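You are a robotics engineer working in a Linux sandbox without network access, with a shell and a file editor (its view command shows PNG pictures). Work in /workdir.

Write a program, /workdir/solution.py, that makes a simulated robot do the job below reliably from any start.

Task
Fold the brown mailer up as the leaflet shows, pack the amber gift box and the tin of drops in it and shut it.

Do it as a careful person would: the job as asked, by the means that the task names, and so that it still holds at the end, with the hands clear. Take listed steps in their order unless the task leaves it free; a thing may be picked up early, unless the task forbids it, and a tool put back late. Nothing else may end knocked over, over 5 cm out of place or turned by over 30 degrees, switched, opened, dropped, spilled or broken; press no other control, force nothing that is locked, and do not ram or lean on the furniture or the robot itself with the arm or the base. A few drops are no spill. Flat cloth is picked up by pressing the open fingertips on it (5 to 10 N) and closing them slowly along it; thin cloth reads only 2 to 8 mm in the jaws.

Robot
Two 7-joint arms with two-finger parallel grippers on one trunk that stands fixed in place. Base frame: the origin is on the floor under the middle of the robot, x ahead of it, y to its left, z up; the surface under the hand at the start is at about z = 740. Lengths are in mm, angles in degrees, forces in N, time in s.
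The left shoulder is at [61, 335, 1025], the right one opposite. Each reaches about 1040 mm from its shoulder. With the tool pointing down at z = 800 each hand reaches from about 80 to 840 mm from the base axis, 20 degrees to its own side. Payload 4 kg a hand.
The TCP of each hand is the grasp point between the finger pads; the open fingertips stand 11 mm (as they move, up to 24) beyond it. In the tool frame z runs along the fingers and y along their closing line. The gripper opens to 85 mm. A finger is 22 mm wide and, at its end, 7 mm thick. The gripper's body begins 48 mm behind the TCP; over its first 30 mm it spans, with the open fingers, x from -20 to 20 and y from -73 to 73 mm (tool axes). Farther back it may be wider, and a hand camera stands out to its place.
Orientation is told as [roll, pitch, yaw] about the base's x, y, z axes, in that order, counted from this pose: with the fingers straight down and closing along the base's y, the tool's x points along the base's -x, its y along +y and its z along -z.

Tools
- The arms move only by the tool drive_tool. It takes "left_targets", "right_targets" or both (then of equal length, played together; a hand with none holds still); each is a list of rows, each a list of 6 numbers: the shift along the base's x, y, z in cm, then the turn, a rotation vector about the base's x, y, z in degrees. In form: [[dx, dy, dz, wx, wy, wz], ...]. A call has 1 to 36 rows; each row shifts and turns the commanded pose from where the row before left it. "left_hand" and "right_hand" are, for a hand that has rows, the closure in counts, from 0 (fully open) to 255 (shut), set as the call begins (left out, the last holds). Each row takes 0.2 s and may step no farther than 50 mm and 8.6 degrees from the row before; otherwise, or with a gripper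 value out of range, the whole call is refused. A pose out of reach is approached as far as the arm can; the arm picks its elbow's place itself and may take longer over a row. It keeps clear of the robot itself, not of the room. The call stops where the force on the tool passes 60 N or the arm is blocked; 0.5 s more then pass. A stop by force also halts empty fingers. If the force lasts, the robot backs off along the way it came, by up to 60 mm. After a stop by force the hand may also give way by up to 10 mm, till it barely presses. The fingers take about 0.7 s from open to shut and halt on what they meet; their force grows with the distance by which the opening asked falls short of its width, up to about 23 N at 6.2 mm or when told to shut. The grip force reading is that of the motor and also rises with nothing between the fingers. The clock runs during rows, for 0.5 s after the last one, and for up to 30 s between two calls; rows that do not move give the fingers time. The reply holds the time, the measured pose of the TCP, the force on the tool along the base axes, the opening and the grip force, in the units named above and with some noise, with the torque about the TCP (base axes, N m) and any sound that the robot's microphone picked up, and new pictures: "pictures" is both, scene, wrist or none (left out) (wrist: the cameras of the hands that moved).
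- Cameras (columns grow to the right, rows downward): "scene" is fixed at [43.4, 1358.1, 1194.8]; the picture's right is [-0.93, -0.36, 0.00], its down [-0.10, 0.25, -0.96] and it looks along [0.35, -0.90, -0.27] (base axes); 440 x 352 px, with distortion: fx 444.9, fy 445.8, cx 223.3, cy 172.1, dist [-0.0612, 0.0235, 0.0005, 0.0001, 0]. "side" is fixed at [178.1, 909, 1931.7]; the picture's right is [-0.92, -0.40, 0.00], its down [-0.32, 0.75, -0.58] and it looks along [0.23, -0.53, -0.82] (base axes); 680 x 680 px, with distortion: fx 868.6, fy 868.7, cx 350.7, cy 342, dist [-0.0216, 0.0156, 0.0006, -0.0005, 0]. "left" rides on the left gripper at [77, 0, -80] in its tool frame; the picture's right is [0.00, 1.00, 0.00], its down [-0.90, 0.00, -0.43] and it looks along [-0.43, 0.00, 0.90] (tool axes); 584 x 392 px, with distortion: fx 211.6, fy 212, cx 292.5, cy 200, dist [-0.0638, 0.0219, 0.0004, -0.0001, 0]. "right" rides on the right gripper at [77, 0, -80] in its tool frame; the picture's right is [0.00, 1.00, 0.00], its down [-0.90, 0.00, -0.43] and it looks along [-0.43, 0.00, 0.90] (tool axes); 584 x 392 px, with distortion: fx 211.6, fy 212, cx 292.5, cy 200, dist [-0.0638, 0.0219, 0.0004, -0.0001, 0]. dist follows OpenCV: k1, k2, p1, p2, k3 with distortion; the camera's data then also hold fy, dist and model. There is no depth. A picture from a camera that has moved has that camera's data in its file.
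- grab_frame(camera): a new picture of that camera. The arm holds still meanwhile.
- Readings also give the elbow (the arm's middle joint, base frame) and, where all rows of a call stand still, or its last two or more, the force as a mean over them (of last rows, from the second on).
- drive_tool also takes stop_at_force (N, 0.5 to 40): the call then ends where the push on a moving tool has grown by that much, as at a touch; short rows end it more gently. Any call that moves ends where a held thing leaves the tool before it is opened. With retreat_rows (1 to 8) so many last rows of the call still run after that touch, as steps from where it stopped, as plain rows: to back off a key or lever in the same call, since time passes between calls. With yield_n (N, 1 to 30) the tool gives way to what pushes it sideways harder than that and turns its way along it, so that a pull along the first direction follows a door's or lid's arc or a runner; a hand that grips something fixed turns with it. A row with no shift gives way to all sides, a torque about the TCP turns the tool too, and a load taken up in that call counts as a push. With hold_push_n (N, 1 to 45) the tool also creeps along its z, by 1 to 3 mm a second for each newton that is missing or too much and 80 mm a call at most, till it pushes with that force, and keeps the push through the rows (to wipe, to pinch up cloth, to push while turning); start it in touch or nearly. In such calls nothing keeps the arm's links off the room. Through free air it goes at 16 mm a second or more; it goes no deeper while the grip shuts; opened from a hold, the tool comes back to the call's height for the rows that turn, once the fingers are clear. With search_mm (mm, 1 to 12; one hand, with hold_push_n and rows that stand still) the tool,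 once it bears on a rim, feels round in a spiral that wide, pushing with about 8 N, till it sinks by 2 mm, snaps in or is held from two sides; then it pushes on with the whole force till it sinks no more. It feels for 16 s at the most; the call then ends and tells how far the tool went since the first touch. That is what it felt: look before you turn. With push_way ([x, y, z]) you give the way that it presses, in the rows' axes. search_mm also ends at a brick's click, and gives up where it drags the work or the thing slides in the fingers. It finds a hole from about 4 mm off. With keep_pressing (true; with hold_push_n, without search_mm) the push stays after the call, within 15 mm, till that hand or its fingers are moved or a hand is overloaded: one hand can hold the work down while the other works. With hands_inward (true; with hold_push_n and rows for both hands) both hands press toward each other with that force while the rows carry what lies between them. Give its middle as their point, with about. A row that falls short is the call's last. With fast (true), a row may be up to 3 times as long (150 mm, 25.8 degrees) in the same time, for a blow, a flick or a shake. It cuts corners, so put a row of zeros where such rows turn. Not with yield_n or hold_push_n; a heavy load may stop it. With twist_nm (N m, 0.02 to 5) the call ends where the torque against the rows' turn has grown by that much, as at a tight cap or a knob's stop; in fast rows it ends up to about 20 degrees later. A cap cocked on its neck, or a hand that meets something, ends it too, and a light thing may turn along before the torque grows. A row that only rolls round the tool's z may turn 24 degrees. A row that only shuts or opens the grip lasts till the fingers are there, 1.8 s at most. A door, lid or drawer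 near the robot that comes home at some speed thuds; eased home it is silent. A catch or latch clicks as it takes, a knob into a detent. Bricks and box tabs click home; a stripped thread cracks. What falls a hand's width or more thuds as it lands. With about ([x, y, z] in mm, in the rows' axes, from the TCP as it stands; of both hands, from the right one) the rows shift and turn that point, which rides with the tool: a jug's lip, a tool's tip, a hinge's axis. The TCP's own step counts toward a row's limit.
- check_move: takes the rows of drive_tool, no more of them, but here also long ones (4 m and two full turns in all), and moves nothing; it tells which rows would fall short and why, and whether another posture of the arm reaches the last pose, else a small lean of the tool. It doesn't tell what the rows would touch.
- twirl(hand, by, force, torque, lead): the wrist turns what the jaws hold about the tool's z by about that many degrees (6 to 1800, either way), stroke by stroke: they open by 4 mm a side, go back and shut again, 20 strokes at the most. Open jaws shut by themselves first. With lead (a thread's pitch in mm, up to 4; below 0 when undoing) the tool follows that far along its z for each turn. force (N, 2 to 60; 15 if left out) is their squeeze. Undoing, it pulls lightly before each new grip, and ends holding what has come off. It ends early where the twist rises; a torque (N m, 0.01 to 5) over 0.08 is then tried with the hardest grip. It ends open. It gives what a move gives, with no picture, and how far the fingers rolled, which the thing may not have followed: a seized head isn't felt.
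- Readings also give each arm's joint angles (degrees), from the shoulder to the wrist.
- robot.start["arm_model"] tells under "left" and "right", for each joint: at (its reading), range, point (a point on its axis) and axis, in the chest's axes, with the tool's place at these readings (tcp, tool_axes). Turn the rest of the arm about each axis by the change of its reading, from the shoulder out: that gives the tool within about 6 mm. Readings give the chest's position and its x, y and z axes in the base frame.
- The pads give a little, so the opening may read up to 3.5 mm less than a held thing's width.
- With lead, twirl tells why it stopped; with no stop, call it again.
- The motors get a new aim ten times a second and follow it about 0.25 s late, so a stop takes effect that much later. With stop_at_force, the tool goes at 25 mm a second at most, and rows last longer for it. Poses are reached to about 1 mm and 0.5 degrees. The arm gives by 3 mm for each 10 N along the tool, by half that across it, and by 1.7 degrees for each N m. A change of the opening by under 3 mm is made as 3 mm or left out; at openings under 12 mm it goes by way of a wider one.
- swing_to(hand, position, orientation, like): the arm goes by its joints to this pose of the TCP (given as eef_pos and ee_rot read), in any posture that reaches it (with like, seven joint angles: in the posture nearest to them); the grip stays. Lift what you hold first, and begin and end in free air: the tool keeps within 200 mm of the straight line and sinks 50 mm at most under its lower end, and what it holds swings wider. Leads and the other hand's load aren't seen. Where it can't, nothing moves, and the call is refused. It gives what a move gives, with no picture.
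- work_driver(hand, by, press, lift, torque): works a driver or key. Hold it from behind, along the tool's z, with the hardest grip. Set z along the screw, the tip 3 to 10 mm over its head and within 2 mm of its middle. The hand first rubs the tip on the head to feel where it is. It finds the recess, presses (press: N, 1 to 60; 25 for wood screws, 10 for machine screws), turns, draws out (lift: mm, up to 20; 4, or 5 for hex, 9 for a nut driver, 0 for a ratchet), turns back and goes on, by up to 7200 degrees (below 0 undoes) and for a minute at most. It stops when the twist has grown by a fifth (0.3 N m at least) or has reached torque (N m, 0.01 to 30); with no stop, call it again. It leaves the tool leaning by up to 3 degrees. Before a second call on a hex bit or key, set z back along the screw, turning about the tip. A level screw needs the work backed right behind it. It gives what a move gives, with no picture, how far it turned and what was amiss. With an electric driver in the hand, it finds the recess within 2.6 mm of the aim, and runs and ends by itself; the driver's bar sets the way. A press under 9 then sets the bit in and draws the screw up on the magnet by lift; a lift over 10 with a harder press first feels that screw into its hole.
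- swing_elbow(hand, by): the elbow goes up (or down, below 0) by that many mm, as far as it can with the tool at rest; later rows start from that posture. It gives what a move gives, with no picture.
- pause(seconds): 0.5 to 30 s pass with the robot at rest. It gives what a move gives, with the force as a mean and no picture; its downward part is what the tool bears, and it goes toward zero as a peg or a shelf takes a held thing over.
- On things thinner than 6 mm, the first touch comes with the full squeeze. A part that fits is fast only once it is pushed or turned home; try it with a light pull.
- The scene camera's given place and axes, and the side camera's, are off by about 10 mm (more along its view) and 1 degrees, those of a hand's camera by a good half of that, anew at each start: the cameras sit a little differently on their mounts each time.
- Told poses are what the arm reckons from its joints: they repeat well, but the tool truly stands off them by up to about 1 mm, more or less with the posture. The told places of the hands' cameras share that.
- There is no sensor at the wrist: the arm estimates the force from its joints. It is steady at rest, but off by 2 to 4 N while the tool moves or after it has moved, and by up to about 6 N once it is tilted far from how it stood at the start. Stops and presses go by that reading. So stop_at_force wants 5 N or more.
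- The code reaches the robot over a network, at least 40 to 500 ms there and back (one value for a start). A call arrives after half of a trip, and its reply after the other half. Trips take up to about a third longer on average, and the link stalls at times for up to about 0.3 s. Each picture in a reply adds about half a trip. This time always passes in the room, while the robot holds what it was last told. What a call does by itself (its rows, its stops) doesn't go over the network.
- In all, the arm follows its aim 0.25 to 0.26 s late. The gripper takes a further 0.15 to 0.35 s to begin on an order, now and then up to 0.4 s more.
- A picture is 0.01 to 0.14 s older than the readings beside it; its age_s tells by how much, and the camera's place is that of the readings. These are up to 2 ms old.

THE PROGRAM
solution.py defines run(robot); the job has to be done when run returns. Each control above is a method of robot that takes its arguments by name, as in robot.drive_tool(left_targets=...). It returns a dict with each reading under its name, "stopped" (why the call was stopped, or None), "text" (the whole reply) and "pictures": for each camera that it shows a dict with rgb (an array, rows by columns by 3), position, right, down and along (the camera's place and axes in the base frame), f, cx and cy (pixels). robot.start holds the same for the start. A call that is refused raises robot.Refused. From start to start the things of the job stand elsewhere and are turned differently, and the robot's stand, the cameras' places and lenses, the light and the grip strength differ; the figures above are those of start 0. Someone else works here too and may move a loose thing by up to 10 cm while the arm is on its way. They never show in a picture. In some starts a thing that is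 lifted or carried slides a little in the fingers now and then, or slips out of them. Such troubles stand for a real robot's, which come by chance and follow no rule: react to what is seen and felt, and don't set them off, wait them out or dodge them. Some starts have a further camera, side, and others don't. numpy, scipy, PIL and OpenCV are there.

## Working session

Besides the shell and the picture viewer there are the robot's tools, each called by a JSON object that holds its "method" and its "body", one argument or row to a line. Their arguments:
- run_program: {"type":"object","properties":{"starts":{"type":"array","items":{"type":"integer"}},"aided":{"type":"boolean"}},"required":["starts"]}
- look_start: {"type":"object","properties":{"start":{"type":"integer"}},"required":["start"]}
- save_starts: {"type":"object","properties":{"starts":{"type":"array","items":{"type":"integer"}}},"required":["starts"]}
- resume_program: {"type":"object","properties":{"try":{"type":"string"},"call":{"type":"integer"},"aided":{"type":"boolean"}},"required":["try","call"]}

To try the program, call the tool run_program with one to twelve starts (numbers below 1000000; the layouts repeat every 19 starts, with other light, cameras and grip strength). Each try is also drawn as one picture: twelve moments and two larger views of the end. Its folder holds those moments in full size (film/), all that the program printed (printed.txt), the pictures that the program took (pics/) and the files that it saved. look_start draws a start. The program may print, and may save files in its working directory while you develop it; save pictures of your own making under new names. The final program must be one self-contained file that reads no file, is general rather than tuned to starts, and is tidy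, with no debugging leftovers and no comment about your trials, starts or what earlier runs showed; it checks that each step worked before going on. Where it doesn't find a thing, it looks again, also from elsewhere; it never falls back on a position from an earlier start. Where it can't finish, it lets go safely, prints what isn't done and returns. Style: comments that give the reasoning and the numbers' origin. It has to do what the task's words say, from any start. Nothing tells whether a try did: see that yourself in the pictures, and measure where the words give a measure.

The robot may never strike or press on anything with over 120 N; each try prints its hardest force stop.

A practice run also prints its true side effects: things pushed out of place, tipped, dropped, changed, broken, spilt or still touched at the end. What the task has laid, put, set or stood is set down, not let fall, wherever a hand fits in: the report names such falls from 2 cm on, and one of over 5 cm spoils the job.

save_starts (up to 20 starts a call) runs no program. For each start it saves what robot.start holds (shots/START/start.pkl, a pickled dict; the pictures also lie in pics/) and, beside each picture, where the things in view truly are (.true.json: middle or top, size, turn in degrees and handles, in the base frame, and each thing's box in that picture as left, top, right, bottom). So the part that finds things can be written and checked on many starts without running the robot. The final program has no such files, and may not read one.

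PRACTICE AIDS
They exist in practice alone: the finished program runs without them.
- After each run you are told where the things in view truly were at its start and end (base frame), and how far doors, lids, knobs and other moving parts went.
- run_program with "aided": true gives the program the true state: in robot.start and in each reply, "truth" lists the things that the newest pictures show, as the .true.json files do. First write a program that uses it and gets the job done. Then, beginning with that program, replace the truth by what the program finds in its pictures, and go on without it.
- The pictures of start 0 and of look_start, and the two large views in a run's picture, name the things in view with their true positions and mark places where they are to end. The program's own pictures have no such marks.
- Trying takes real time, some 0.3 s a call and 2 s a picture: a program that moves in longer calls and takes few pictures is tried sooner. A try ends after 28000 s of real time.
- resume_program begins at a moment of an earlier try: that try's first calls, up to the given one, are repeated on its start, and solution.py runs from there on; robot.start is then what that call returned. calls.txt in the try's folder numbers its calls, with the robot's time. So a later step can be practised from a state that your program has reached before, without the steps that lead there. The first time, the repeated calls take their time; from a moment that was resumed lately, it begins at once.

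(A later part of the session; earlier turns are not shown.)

View /workdir/view/sides.png

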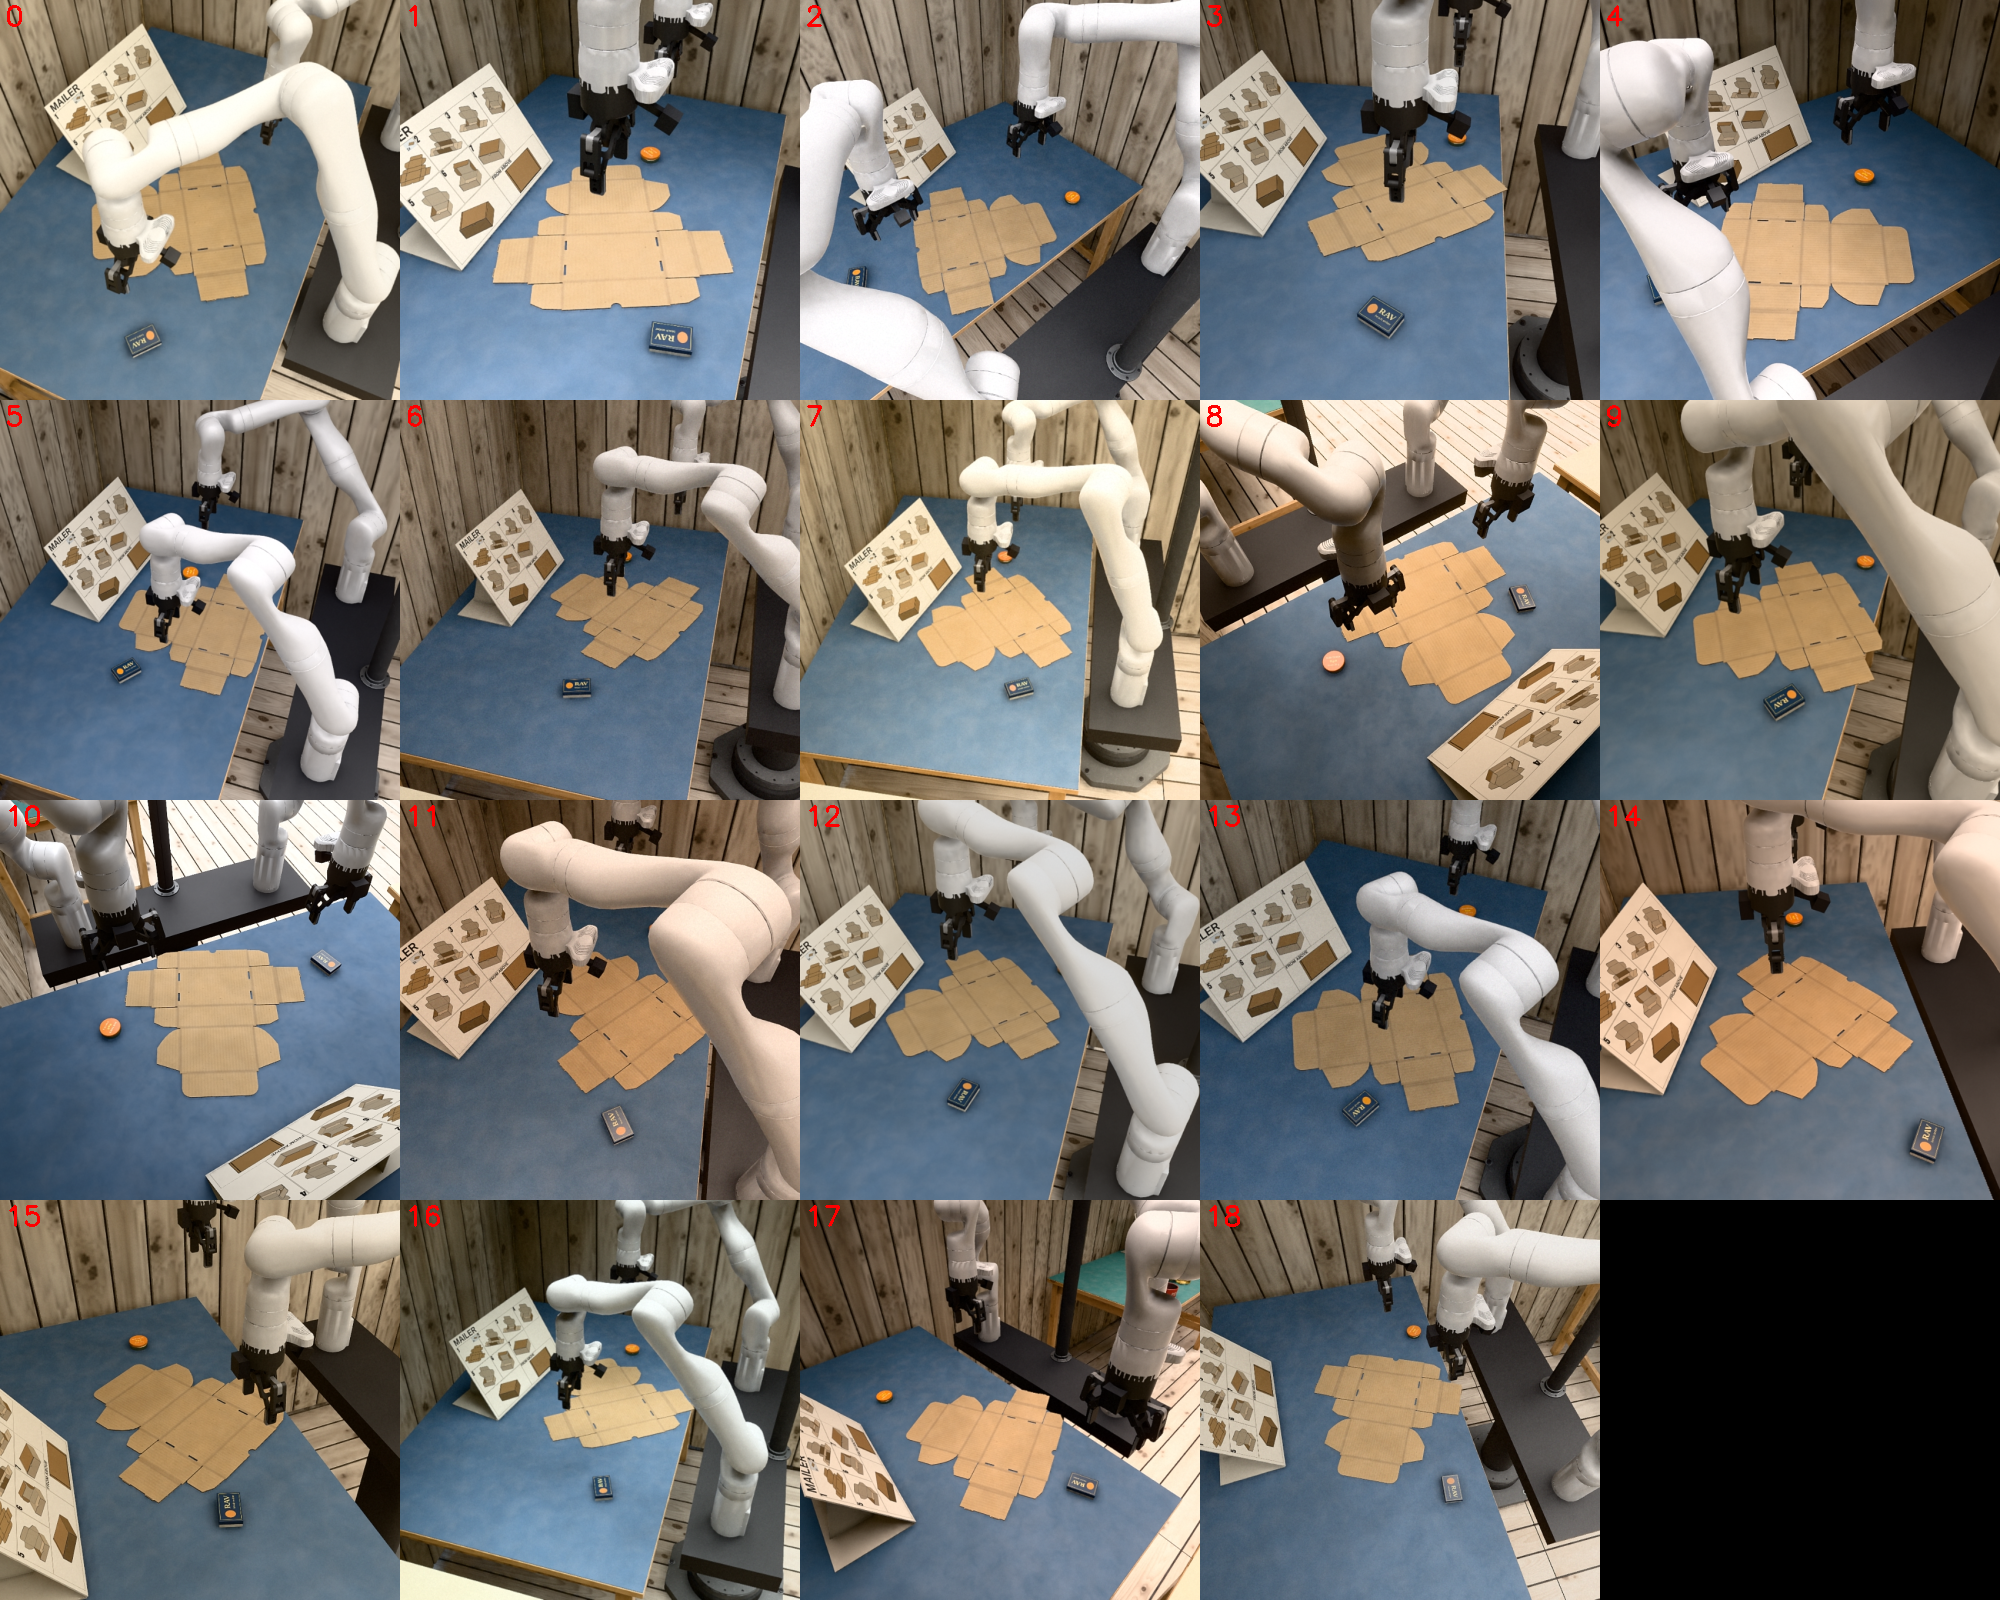

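```bash
cd /workdir; cat > t1.py <<'E'
import pickle,numpy as np,cv2,json,glob
for s in (5,10,1):
    th={}
    for f in glob.glob(f'shots/{s}/pics/*.true.json'):
        for t in json.load(open(f))['things']: th[t['name']]=t
    m=th['brown mailer']; a=np.radians(m['yaw']); R=np.array([[np.cos(a),-np.sin(a),0],[np.sin(a),np.cos(a),0],[0,0,1]]); c=np.array(m['centre'])
    print(s,m)
    for n,t in sorted(th.items()):
        if 'pivot' in t: print('  %-34s'%n,'c',np.round((t['centre']-c)@R),'piv',np.round((t['pivot']-c)@R),'ax',np.round(t['axis']@R,1),t['now'],t['shut_open'],[np.round((h-c)@R) for h in t.get('handles',[])])
        else: print('  ',t)
names=set()
for f in glob.glob('shots/*/pics/*.true.json'):
    for t in json.load(open(f))['things']: names.add(t['name'])
print(sorted(names))
d=pickle.load(open('shots/7/start.pkl','rb'))
im=d['pictures']['side']['rgb'][170:430,20:300]
cv2.imwrite('view/leaf.png',cv2.resize(im,None,fx=4,fy=4,interpolation=cv2.INTER_CUBIC)[...,::-1])
E
python3 t1.py
```

```text
5 {'name': 'brown mailer', 'centre': [431.0, -50.0, 741.0], 'size': [216.0, 133.0, 3.0], 'yaw': -89.0, 'tilt': 0, 'foot_top_z': [740.0, 743.0], 'box': [18, 36, 210, 150]}
   {'name': 'amber gift box', 'centre': [655.0, 203.0, 751.0], 'size': [75.0, 50.0, 22.0], 'yaw': -127.0, 'tilt': 0, 'foot_top_z': [740.0, 762.0], 'box': [276, 215, 329, 260]}
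   {'name': 'brown mailer', 'centre': [431.0, -50.0, 741.0], 'size': [216.0, 133.0, 3.0], 'yaw': -89.0, 'tilt': 0, 'foot_top_z': [740.0, 743.0], 'box': [18, 36, 210, 150]}
   {'name': 'brown mailer inside', 'top': [435.0, -50.0, 743.0], 'size': [172.0, 106.0], 'yaw': -89.0}
  brown mailer left back ear         c [-135.   98.    0.] piv [-105.  101.    0.] ax [-0.  1.  0.] 0.0 [90.0, 0.0] [array([-159.,   95.,    0.])]
  brown mailer left front ear        c [-135. -100.    0.] piv [-105. -101.    0.] ax [-0.  1.  0.] -0.0 [90.0, 0.0] [array([-160.,  -95.,    0.])]
  brown mailer left inner wall       c [-217.   -0.    0.] piv [-183.   -1.    0.] ax [-0.  1.  0.] 0.0 [90.0, 0.0] [array([-243.,   -1.,    0.])]
  brown mailer left lid wing         c [-124.  200.    0.] piv [-98. 198.   0.] ax [-0.  1.  0.] 0.0 [90.0, 0.0] [array([-148.,  214.,    0.])]
  brown mailer left outer wall       c [-143.   -1.    0.] piv [-109.   -0.    0.] ax [-0.  1.  0.] 0.0 [90.0, 0.0] []
  brown mailer left wall top         c [-180.   -1.    0.] piv [-177.   -1.    0.] ax [-0.  1.  0.] 0.0 [90.0, 0.0] []
  brown mailer right back ear        c [135. 100.   0.] piv [105. 101.   0.] ax [ 0. -1.  0.] 0.0 [90.0, 0.0] [array([159.,  95.,   0.])]
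  brown mailer right front ear       c [135. -99.   0.] piv [ 105. -101.    0.] ax [ 0. -1.  0.] -0.0 [90.0, 0.0] [array([159., -95.,   0.])]
  brown mailer right inner wall      c [216.   0.   0.] piv [183.  -0.   0.] ax [ 0. -1.  0.] 0.0 [90.0, 0.0] [array([242.,  -0.,   0.])]
  brown mailer right lid wing        c [122. 201.   0.] piv [ 96. 197.   0.] ax [ 0. -1.  0.] 0.0 [90.0, 0.0] [array([148., 214.,   0.])]
  brown mailer right outer wall      c [142.   1.   0.] piv [108.   0.   0.] ax [ 0. -1.  0.] 0.0 [90.0, 0.0] []
  brown mailer right wall top        c [180.  -0.   0.] piv [176.  -0.   0.] ax [ 0. -1.  0.] 0.0 [90.0, 0.0] []
   {'name': 'tin of drops', 'centre': [607.0, -255.0, 750.0], 'size': [54.0, 54.0, 20.0], 'yaw': -81.0, 'tilt': 0, 'foot_top_z': [740.0, 760.0], 'box': [20, 196, 65, 227]}
10 {'name': 'brown mailer', 'centre': [396.0, -14.0, 741.0], 'size': [216.0, 133.0, 3.0], 'yaw': -111.0, 'tilt': 0, 'foot_top_z': [740.0, 743.0], 'box': [30, -6, 210, 153]}
   {'name': 'amber gift box', 'centre': [451.0, 321.0, 751.0], 'size': [75.0, 50.0, 22.0], 'yaw': -163.0, 'tilt': 0, 'foot_top_z': [740.0, 762.0], 'box': [332, 92, 377, 154]}
   {'name': 'brown mailer', 'centre': [396.0, -14.0, 741.0], 'size': [216.0, 133.0, 3.0], 'yaw': -111.0, 'tilt': 0, 'foot_top_z': [740.0, 743.0], 'box': [30, -6, 210, 153]}
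   {'name': 'brown mailer inside', 'top': [400.0, -15.0, 743.0], 'size': [172.0, 106.0], 'yaw': -111.0}
  brown mailer left back ear         c [-135.   99.    0.] piv [-105.  101.    0.] ax [0. 1. 0.] 0.0 [90.0, 0.0] [array([-160.,   95.,    0.])]
  brown mailer left front ear        c [-135. -100.    0.] piv [-106. -102.    0.] ax [0. 1. 0.] -0.0 [90.0, 0.0] [array([-159.,  -95.,    0.])]
  brown mailer left inner wall       c [-217.   -1.    0.] piv [-183.   -1.    0.] ax [0. 1. 0.] 0.0 [90.0, 0.0] [array([-243.,   -1.,    0.])]
  brown mailer left lid wing         c [-123.  200.    0.] piv [-97. 197.   0.] ax [0. 1. 0.] 0.0 [90.0, 0.0] [array([-149.,  214.,    0.])]
  brown mailer left outer wall       c [-143.   -0.    0.] piv [-109.   -0.    0.] ax [0. 1. 0.] 0.0 [90.0, 0.0] []
  brown mailer left wall top         c [-180.   -0.    0.] piv [-177.   -0.    0.] ax [0. 1. 0.] 0.0 [90.0, 0.0] []
  brown mailer lid                   c [ -0. 199.   0.] piv [  0. 134.   0.] ax [ 1. -0.  0.] 0.0 [90.0, 0.0] []
  brown mailer right back ear        c [135.  99.   0.] piv [105. 101.   0.] ax [-0. -1.  0.] 0.0 [90.0, 0.0] [array([158.,  95.,   0.])]
  brown mailer right inner wall      c [217.  -0.   0.] piv [183.  -0.   0.] ax [-0. -1.  0.] 0.0 [90.0, 0.0] [array([242.,  -0.,   0.])]
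  brown mailer right lid wing        c [122. 200.   0.] piv [ 97. 198.   0.] ax [-0. -1.  0.] 0.0 [90.0, 0.0] [array([147., 214.,   0.])]
  brown mailer right outer wall      c [142.   0.   0.] piv [108.  -0.   0.] ax [-0. -1.  0.] 0.0 [90.0, 0.0] []
  brown mailer right wall top        c [180.   0.   0.] piv [176.  -0.   0.] ax [-0. -1.  0.] 0.0 [90.0, 0.0] []
   {'name': 'tin of drops', 'centre': [422.0, -324.0, 750.0], 'size': [54.0, 54.0, 20.0], 'yaw': -42.0, 'tilt': 0, 'foot_top_z': [740.0, 760.0]}
1 {'name': 'brown mailer', 'centre': [482.0, 18.0, 741.0], 'size': [216.0, 133.0, 3.0], 'yaw': -155.0, 'tilt': 0, 'foot_top_z': [740.0, 743.0], 'box': [172, 94, 287, 221]}
   {'name': 'amber gift box', 'centre': [308.0, 172.0, 751.0], 'size': [75.0, 50.0, 22.0], 'yaw': 12.0, 'tilt': 0, 'foot_top_z': [740.0, 762.0], 'box': [298, 31, 337, 92]}
   {'name': 'brown mailer', 'centre': [482.0, 18.0, 741.0], 'size': [216.0, 133.0, 3.0], 'yaw': -155.0, 'tilt': 0, 'foot_top_z': [740.0, 743.0], 'box': [172, 94, 287, 221]}
  brown mailer back wall             c [  1. 101.   0.] piv [ 0. 67.  0.] ax [ 1. -0.  0.] -0.0 [90.0, 0.0] []
  brown mailer front wall            c [  -0. -100.    0.] piv [  0. -66.   0.] ax [-1.  0.  0.] 0.0 [90.0, 0.0] []
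   {'name': 'brown mailer inside', 'top': [484.0, 14.0, 743.0], 'size': [172.0, 106.0], 'yaw': -155.0}
  brown mailer left front ear        c [-135.  -98.    0.] piv [-106. -101.    0.] ax [0. 1. 0.] -0.0 [90.0, 0.0] [array([-160.,  -94.,    0.])]
  brown mailer left lid wing         c [-121.  201.    0.] piv [-96. 199.   0.] ax [0. 1. 0.] 0.0 [90.0, 0.0] [array([-147.,  215.,    0.])]
  brown mailer left outer wall       c [-143.    1.    0.] piv [-109.    1.    0.] ax [0. 1. 0.] 0.0 [90.0, 0.0] []
  brown mailer lid                   c [  2. 200.   0.] piv [  1. 134.   0.] ax [ 1. -0.  0.] 0.0 [90.0, 0.0] []
  brown mailer right back ear        c [136.  99.   0.] piv [106. 101.   0.] ax [-0. -1.  0.] 0.0 [90.0, 0.0] [array([160.,  94.,   0.])]
  brown mailer right front ear       c [ 134. -100.    0.] piv [ 104. -101.    0.] ax [-0. -1.  0.] -0.0 [90.0, 0.0] [array([158., -96.,   0.])]
  brown mailer right lid wing        c [124. 200.   0.] piv [ 98. 197.   0.] ax [-0. -1.  0.] 0.0 [90.0, 0.0] [array([149., 214.,   0.])]
  brown mailer right outer wall      c [142.  -0.   0.] piv [108.  -1.   0.] ax [-0. -1.  0.] 0.0 [90.0, 0.0] []
  brown mailer right wall top        c [179.  -1.   0.] piv [176.  -1.   0.] ax [-0. -1.  0.] 0.0 [90.0, 0.0] []
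  brown mailer tuck flap             c [  2. 295.   0.] piv [  2. 264.   0.] ax [ 1. -0.  0.] -0.0 [90.0, 0.0] [array([  3., 318.,   0.])]
   {'name': 'tin of drops', 'centre': [518.0, -360.0, 750.0], 'size': [54.0, 54.0, 20.0], 'yaw': -31.0, 'tilt': 0, 'foot_top_z': [740.0, 760.0], 'box': [35, 169, 73, 196]}
['amber gift box', 'brown mailer', 'brown mailer back wall', 'brown mailer front wall', 'brown mailer inside', 'brown mailer left back ear', 'brown mailer left front ear', 'brown mailer left inner wall', 'brown mailer left lid wing', 'brown mailer left outer wall', 'brown mailer left wall top', 'brown mailer lid', 'brown mailer right back ear', 'brown mailer right front ear', 'brown mailer right inner wall', 'brown mailer right lid wing', 'brown mailer right outer wall', 'brown mailer right wall top', 'brown mailer tuck flap', 'tin of drops']
```

View /workdir/view/leaf.png

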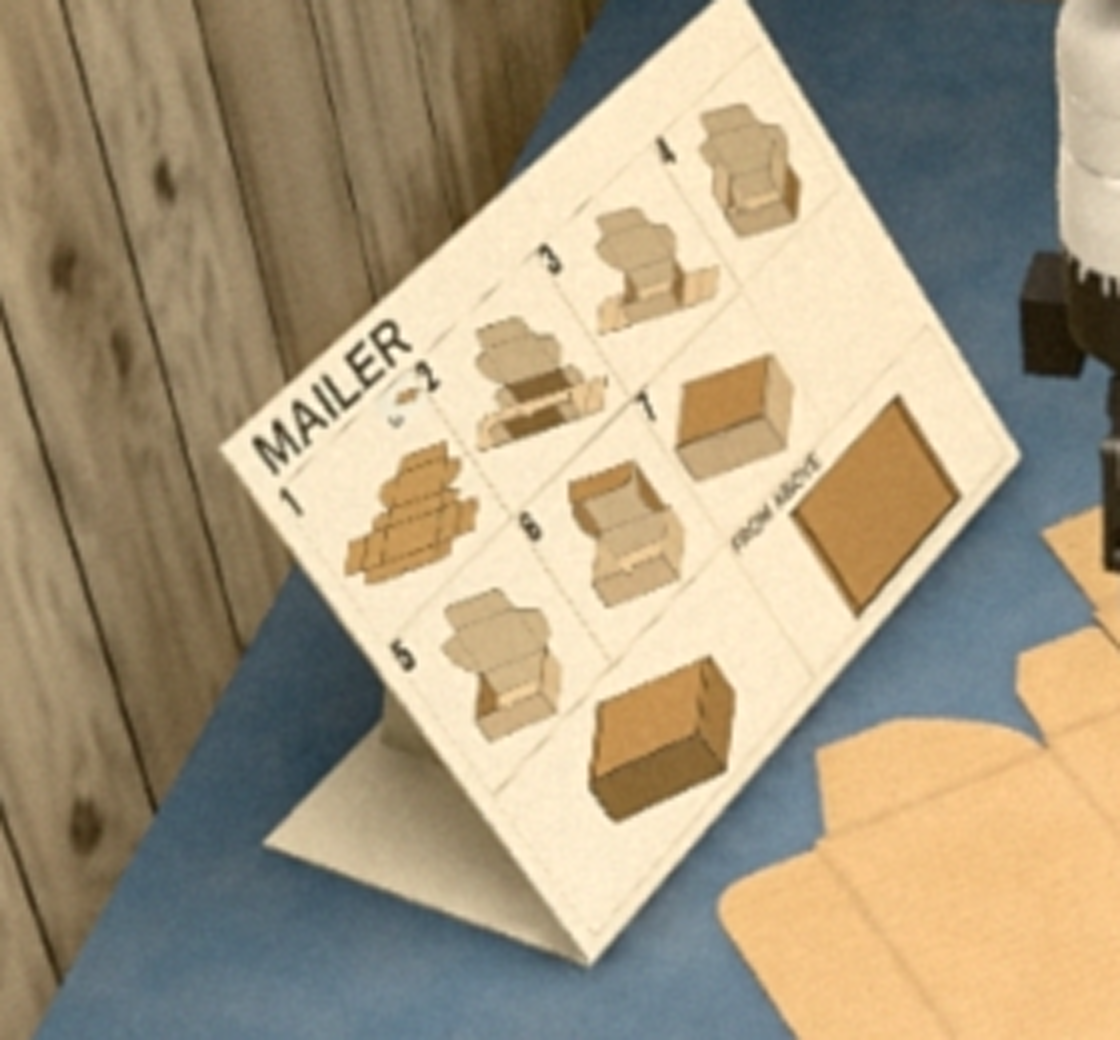

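```bash
cd /workdir; cat > lib0.py <<'E'
import numpy as np, cv2, json, time
from scipy.spatial.transform import Rotation as Rot
R0=np.diag([-1.,1.,-1.])
def rpy(r,p,y): return Rot.from_euler('xyz',[r,p,y],degrees=True).as_matrix()@R0
class Bot:
    def __init__(s,robot):
        s.r=robot; s.last=robot.start
        s.cmd={h:s.pose(h) for h in('left','right')}
    def pose(s,h): return np.array(s.last[h+'_eef_pos'],float), rpy(*s.last[h+'_ee_rot'])
    def rows(s,h,way,step=40,turn=8):
        p,R=s.cmd[h]; out=[]
        for q,Q in way:
            q=np.array(q,float); w=Rot.from_matrix(Q@R.T).as_rotvec(degrees=True)
            n=max(1,int(np.ceil(max(np.linalg.norm(q-p)/step,np.linalg.norm(w)/turn))))
            out+=[list((q-p)/n/10)+list(w/n)]*n; p,R=q,Q
        s.cmd[h]=(p,R); return out
    def go(s,h,way,step=40,turn=8,hand=None,**k):
        rows=s.rows(h,way,step,turn)
        for i in range(0,len(rows),36):
            a={h+'_targets':[[float(x) for x in r] for r in rows[i:i+36]]}
            if hand is not None: a[h+'_hand']=hand
            s.last=s.r.drive_tool(**a,**k)
            if s.last['stopped']: print('STOP',s.last['stopped']); s.cmd[h]=s.pose(h); break
        return s.last
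E
cat lib0.py > solution.py; cat >> solution.py <<'E'
def run(robot):
    b=Bot(robot)
    print(robot.start.keys()); print(robot.start['truth'])
    print([m for m in dir(robot) if not m.startswith('_')])
    b.go('right',[([450,-400,1050],rpy(0,0,0))])
    for p,R in [([560,0,1000],rpy(0,-25,0)),([660,0,950],rpy(0,-25,0)),([660,80,950],rpy(0,-25,0)),([680,-80,950],rpy(0,-25,0)),([480,-50,960],rpy(0,25,0)),([640,-50,900],rpy(0,25,0)),([420,100,830],rpy(0,25,0)),([350,-50,830],rpy(0,25,0))]:
        t=time.time(); r=b.go('left',[(p,R)],pictures='wrist'); print(time.time()-t); print(r['text'])
    print(r.keys()); print(r['truth'])
    b.go('left',[([450,200,900],rpy(0,0,0))],hand=255,pictures='wrist')
    b.go('right',[([450,-50,950],rpy(90,0,0))],pictures='both')
    r=robot.grab_frame(camera='side'); print(r.keys(), r['text'])
E
```

```text
(no output)
```

{"method": "run_program", "body": {
  "starts": [5],
  "aided": true
}}

```text
start 5: the program ran to its end; ended at 24 s after 12 calls; force stops 0; side effects: none; picture: runs/002_start5/film.png
truly, at the start (base frame, mm): brown mailer middle [431.0, -50.0, 741.0], turned -89.0 degrees; amber gift box middle [655.0, 203.0, 751.0], turned -127.0 degrees; brown mailer inside top [435.0, -50.0, 743.0], turned -89.0 degrees; tin of drops middle [607.0, -255.0, 750.0], turned -81.0 degrees; brown mailer left inner wall middle [427.0, 167.0, 741.0], turned to 0.0 degrees (shut 90.0, open 0.0); brown mailer right back ear middle [533.0, -183.0, 741.0], turned to 0.0 degrees (shut 90.0, open 0.0); brown mailer right inner wall middle [435.0, -266.0, 741.0], turned to 0.0 degrees (shut 90.0, open 0.0); brown mailer left wall top middle [427.0, 130.0, 741.0], turned to 0.0 degrees (shut 90.0,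 open 0.0); brown mailer left back ear middle [527.0, 87.0, 741.0], turned to 0.0 degrees (shut 90.0, open 0.0); brown mailer right wall top middle [434.0, -230.0, 741.0], turned to 0.0 degrees (shut 90.0, open 0.0); brown mailer left outer wall middle [428.0, 93.0, 741.0], turned to 0.0 degrees (shut 90.0, open 0.0); brown mailer right lid wing middle [634.0, -168.0, 741.0], turned to 0.0 degrees (shut 90.0, open 0.0); brown mailer right outer wall middle [434.0, -192.0, 741.0], turned to 0.0 degrees (shut 90.0, open 0.0); brown mailer left lid wing middle [629.0, 77.0, 741.0], turned to 0.0 degrees (shut 90.0, open 0.0); brown mailer left front ear middle [329.0, 83.0, 741.0], turned to -0.0 degrees (shut 90.0, open 0.0); brown mailer right front ear middle [334.0, -187.0, 741.0], turned to -0.0 degrees (shut 90.0, open 0.0)
truly, at the end (base frame, mm): brown mailer middle [431.0, -50.0, 741.0], turned -89.0 degrees; amber gift box middle [655.0, 203.0, 751.0], turned -127.0 degrees; brown mailer inside top [435.0, -50.0, 743.0], turned -89.0 degrees; tin of drops middle [607.0, -255.0, 750.0], turned -81.0 degrees; brown mailer left inner wall middle [427.0, 167.0, 741.0], turned to 0.0 degrees (shut 90.0, open 0.0); brown mailer left front ear middle [329.0, 83.0, 741.0], turned to -0.0 degrees (shut 90.0, open 0.0); brown mailer left wall top middle [427.0, 130.0, 741.0], turned to 0.0 degrees (shut 90.0, open 0.0); brown mailer right outer wall middle [434.0, -192.0, 741.0], turned to 0.0 degrees (shut 90.0, open 0.0); brown mailer left outer wall middle [428.0, 93.0, 741.0], turned to 0.0 degrees (shut 90.0, open 0.0); brown mailer right wall top middle [434.0, -230.0, 741.0], turned to 0.0 degrees (shut 90.0, open 0.0); brown mailer right back ear middle [533.0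, -183.0, 741.0], turned to 0.0 degrees (shut 90.0, open 0.0); brown mailer right inner wall middle [435.0, -266.0, 741.0], turned to 0.0 degrees (shut 90.0, open 0.0); brown mailer right front ear middle [334.0, -187.0, 741.0], turned to -0.0 degrees (shut 90.0, open 0.0); brown mailer back wall middle [531.0, -48.0, 741.0], turned to -0.0 degrees (shut 90.0, open 0.0); brown mailer front wall middle [331.0, -52.0, 741.0], turned to 0.0 degrees (shut 90.0, open 0.0); brown mailer left back ear middle [527.0, 87.0, 741.0], turned to 0.0 degrees (shut 90.0, open 0.0)
truly, parts that move: brown mailer left inner wall turns from 90 (shut) to 0 (open) degrees: 0 at the start, 0 to 0 on the way, 0 at the end; brown mailer right back ear turns from 90 (shut) to 0 (open) degrees: 0 at the start, 0 to 0 on the way, 0 at the end; brown mailer right inner wall turns from 90 (shut) to 0 (open) degrees: 0 at the start, 0 to 0 on the way, 0 at the end; brown mailer left wall top turns from 90 (shut) to 0 (open) degrees: 0 at the start, 0 to 0 on the way, 0 at the end; brown mailer left back ear turns from 90 (shut) to 0 (open) degrees: 0 at the start, 0 to 0 on the way, 0 at the end; brown mailer right wall top turns from 90 (shut) to 0 (open) degrees: 0 at the start, 0 to 0 on the way, 0 at the end; brown mailer left outer wall turns from 90 (shut) to 0 (open) degrees: 0 at the start, 0 to 0 on the way, 0 at the end; brown mailer right lid wing turns from 90 (shut) to 0 (open) degrees: 0 at the start, 0 to 0 on the way, 0 at the end
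'shut_open': [90.0, 0.0]}, {'name': 'brown mailer left front ear', 'centre': [329.0, 83.0, 741.0], 'handles': [[333.0, 108.0, 741.0]], 'moves': 'turns', 'axis': [1.0, 0.02, 0.0], 'pivot': [328.0, 53.0, 741.0], 'now': -0.0, 'shut_open': [90.0, 0.0]}, {'name': 'brown mailer right front ear', 'centre': [334.0, -187.0, 741.0], 'handles': [[339.0, -211.0, 741.0]], 'moves': 'turns', 'axis': [-1.0, -0.02, 0.0], 'pivot': [332.0, -157.0, 741.0], 'now': -0.0, 'shut_open': [90.0, 0.0]}, {'name': 'brown mailer left outer wall', 'centre': [428.0, 93.0, 741.0], 'moves': 'turns', 'axis': [1.0, 0.02, 0.0], 'pivot': [429.0, 59.0, 741.0], 'now': 0.0, 'shut_open': [90.0, 0.0]}, {'name': 'brown mailer right outer wall', 'centre': [434.0, -192.0, 741.0], 'moves': 'turns', 'axis': [-1.0, -0.02, 0.0], 'pivot': [433.0, -158.0, 741.0], 'now': 0.0, 'shut_open': [90.0, 0.0]}, {'name': 'brown mailer left wall top', 'centre': [427.0, 130.0, 741.0], 'moves': 'turns', 'axis': [1.0, 0.02, 0.0], 'pivot': [427.0, 127.0, 741.0], 'now': 0.0, 'shut_open': [90.0, 0.0]}, {'name': 'brown mailer right wall top', 'centre': [434.0, -230.0, 741.0], 'moves': 'turns', 'axis': [-1.0, -0.02, 0.0], 'pivot': [434.0, -226.0, 741.0], 'now': 0.0, 'shut_open': [90.0, 0.0]}, {'name': 'brown mailer left inner wall', 'centre': [427.0, 167.0, 741.0], 'handles': [[426.0, 193.0, 741.0]], 'moves': 'turns', 'axis': [1.0, 0.02, 0.0], 'pivot': [427.0, 133.0, 741.0], 'now': 0.0, 'shut_open': [90.0, 0.0]}, {'name': 'brown mailer right inner wall', 'centre': [435.0, -266.0, 741.0], 'handles': [[435.0, -292.0, 741.0]], 'moves': 'turns', 'axis': [-1.0, -0.02, 0.0], 'pivot': [434.0, -233.0, 741.0], 'now': 0.0, 'shut_open': [90.0, 0.0]}, {'name': 'brown mailer back wall', 'centre': [531.0, -48.0, 741.0], 'moves': 'turns', 'axis': [0.02, -1.0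, 0.0], 'pivot': [497.0, -48.0, 741.0], 'now': -0.0, 'shut_open': [90.0, 0.0]}, {'name': 'brown mailer left back ear', 'centre': [527.0, 87.0, 741.0], 'handles': [[523.0, 111.0, 741.0]], 'moves': 'turns', 'axis': [1.0, 0.02, 0.0], 'pivot': [530.0, 57.0, 741.0], 'now': 0.0, 'shut_open': [90.0, 0.0]}, {'name': 'brown mailer right back ear', 'centre': [533.0, -183.0, 741.0], 'handles': [[529.0, -207.0, 741.0]], 'moves': 'turns', 'axis': [-1.0, -0.02, 0.0], 'pivot': [534.0, -153.0, 741.0], 'now': 0.0, 'shut_open': [90.0, 0.0]}]
STOP stopped in row 10 (right hand): the arm was blocked; the commanded pose is now the measured one
dict_keys(['stopped', 'text', 'taken', 'truth', 'pictures']) taken
```

```bash
cd /workdir; ls -R runs/002_start5; cut -c1-300 runs/002_start5/printed.txt | head -60; cat runs/002_start5/calls.txt | cut -c1-200
```

```text
runs/002_start5:
calls.txt
film
film.png
pics
printed.txt
solution.py

runs/002_start5/film:
00_0s.png
01_0s.png
02_6s.png
03_6s.png
04_13s.png
05_13s.png
06_21s.png
07_21s.png
08_24s.png
09_24s.png
10_24s.png
11_24s.png

runs/002_start5/pics:
000_left.json
000_left.png
000_right.json
000_right.png
000_scene.json
000_scene.png
000_side.json
000_side.png
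002_left.json
002_left.png
003_left.json
003_left.png
004_left.json
004_left.png
006_left.json
006_left.png
007_left.json
007_left.png
008_left.json
008_left.png
010_left.json
010_left.png
011_left.json
011_left.png
012_left.json
012_left.png
014_right.json
014_right.png
014_scene.json
014_scene.png
015_side.json
015_side.png
dict_keys(['stopped', 'text', 'time_s', 'left_eef_pos', 'left_ee_rot', 'left_contact_force', 'left_ft_torque', 'left_grip_width', 'left_grip_force', 'left_joint angles', 'left_elbow', 'right_eef_pos', 'right_ee_rot', 'right_contact_force', 'right_ft_torque', 'right_grip_width', 'right_grip_force', '
[{'name': 'brown mailer', 'centre': [431.0, -50.0, 741.0], 'size': [216.0, 133.0, 3.0], 'yaw': -89.0, 'tilt': 0, 'foot_top_z': [740.0, 743.0]}, {'name': 'amber gift box', 'centre': [655.0, 203.0, 751.0], 'size': [75.0, 50.0, 22.0], 'yaw': -127.0, 'tilt': 0, 'foot_top_z': [740.0, 762.0]}, {'name': 'b
['Refused', 'start']
5.673718214035034
time_s: 3.2
left_eef_pos: [559.8, -0.6, 1000.6]
left_ee_rot: [-0.1, -24.8, 0.0]
left_contact_force: [-0.6, -0.5, -0.5]
left_ft_torque: [0.17, 0.0, 0.09]
left_grip_width: 85.2
left_grip_force: 0.0
left_joint angles: [25.4, 31.4, -26.7, 81.5, 38.0, 57.3, 115.9]
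left_elbow: [259.1, 242.0, 1385.2]
right_eef_pos: [450.0, -399.5, 1049.9]
right_ee_rot: [0.0, 0.0, 0.0]
right_contact_force: [-1.2, 0.5, -2.0]
right_ft_torque: [-0.04, -0.08, 0.08]
right_grip_width: 85.2
right_grip_force: 0.1
right_joint angles: [-58.0, 28.2, -73.7, 90.0, 27.2, 82.3, 162.4]
right_elbow: [154.1, -498.8, 1398.2]
left joints allow a turn about the tool's z of: [70.0, -360.0]
chest position: [0.1, 0.0, 1024.8]
chest axes: [[1.0, 0.0, -0.0001], [0.0, 1.0, 0.0], [0.0001, 0.0, 1.0]]
5.2490222454071045
time_s: 4.7
left_eef_pos: [660.3, 0.3, 949.4]
left_ee_rot: [0.2, -24.9, -0.1]
left_contact_force: [-1.5, -0.7, -1.1]
left_ft_torque: [0.25, -0.23, 0.03]
left_grip_width: 85.2
left_grip_force: 0.1
left_joint angles: [22.8, 44.2, -24.9, 67.9, 40.1, 56.1, 123.0]
left_elbow: [331.1, 222.9, 1328.1]
right_eef_pos: [450.1, -399.5, 1049.9]
right_ee_rot: [0.0, 0.0, 0.0]
right_contact_force: [-0.2, -1.3, -1.2]
right_ft_torque: [0.24, 0.13, 0.11]
right_grip_width: 85.2
right_grip_force: 0.0
right_joint angles: [-58.0, 28.2, -73.7, 90.0, 27.2, 82.3, 162.5]
right_elbow: [154.1, -498.8, 1398.2]
left joints allow a turn about the tool's z of: [60.0, -350.0]
chest position: [0.0, 0.0, 1024.8]
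chest axes: [[1.0, 0.0, 0.0], [0.0, 1.0, 0.0], [0.0, 0.0, 1.0]]
5.238948345184326
time_s: 6.5
left_eef_pos: [659.8, 79.4, 950.0]
left_ee_rot: [0.2, -25.0, -0.1]
left_contact_force: [-2.2, -1.0, -0.9]
left_ft_torque: [0.17, -0.46, 0.11]
left_grip_width: 85.2
left_grip_force: 0.1
left_joint angles: [13.4, 39.0, -26.2, 78.4, 39.4, 49.5, 126.8]
left_elbow: [316.8, 275.0, 1353.8]
right_eef_pos: [450.0, -399.5, 1049.9]
right_ee_rot: [0.0, 0.0, 0.0]
right_contact_force: [0.1, -1.9, -1.9]
right_ft_torque: [0.33, 0.01, 0.05]
right_grip_width: 85.2
1 1.6 s drive_tool
2 3.2 s drive_tool
3 4.7 s drive_tool
4 6.5 s drive_tool
5 8.8 s drive_tool
6 10.9 s drive_tool
7 13.4 s drive_tool
8 15.9 s drive_tool
9 18.4 s drive_tool
10 20.6 s drive_tool
11 24.2 s drive_tool
12 24.3 s grab_frame
```

View /workdir/runs/002_start5/film.png

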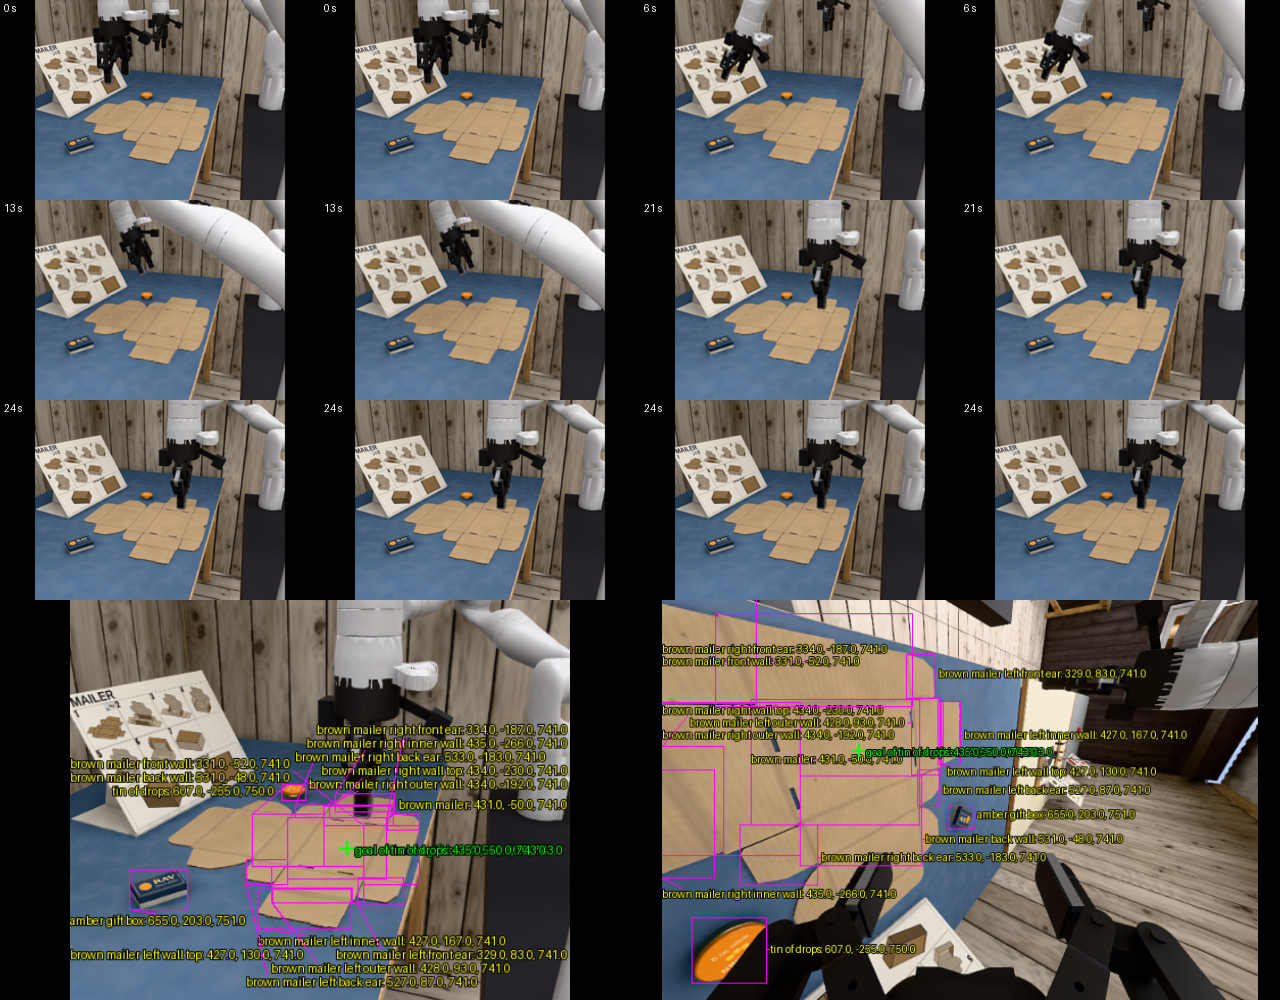

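```bash
cd /workdir; cat > mont.py <<'E'
import sys,cv2,numpy as np,os
# mont.py out cols scale files...
out,cols,sc=sys.argv[1],int(sys.argv[2]),float(sys.argv[3])
ims=[]
for f in sys.argv[4:]:
    im=cv2.imread(f); im=cv2.resize(im,None,fx=sc,fy=sc,interpolation=cv2.INTER_CUBIC if sc>1 else cv2.INTER_AREA)
    cv2.putText(im,os.path.basename(f)[:-4],(4,16),0,0.55,(0,0,255),2); ims.append(im)
H=max(i.shape[0] for i in ims); W=max(i.shape[1] for i in ims)
ims=[cv2.copyMakeBorder(i,0,H-i.shape[0],0,W-i.shape[1],0) for i in ims]
while len(ims)%cols: ims.append(ims[0]*0)
cv2.imwrite(out,np.vstack([np.hstack(ims[i:i+cols]) for i in range(0,len(ims),cols)]))
E
python3 mont.py view/a.png 3 1.1 runs/002_start5/pics/0{02,03,04,06,07,08,10,11,12}_left.png; cat runs/002_start5/printed.txt | tail -5 | cut -c1-300
```

```text
chest axes: [[1.0, 0.0, 0.0], [0.0, 1.0, 0.0], [0.0, 0.0, 1.0]]
dict_keys(['stopped', 'text', 'time_s', 'left_eef_pos', 'left_ee_rot', 'left_contact_force', 'left_ft_torque', 'left_grip_width', 'left_grip_force', 'left_joint angles', 'left_elbow', 'right_eef_pos', 'right_ee_rot', 'right_contact_force', 'right_ft_torque', 'right_grip_width', 'right_grip_force', '
[{'name': 'brown mailer', 'centre': [431.0, -50.0, 741.0], 'size': [216.0, 133.0, 3.0], 'yaw': -89.0, 'tilt': 0, 'foot_top_z': [740.0, 743.0]}, {'name': 'amber gift box', 'centre': [655.0, 203.0, 751.0], 'size': [75.0, 50.0, 22.0], 'yaw': -127.0, 'tilt': 0, 'foot_top_z': [740.0, 762.0]}, {'name': 'b
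STOP stopped in row 10 (right hand): the arm was blocked; the commanded pose is now the measured one
dict_keys(['stopped', 'text', 'taken', 'truth', 'pictures']) taken
```

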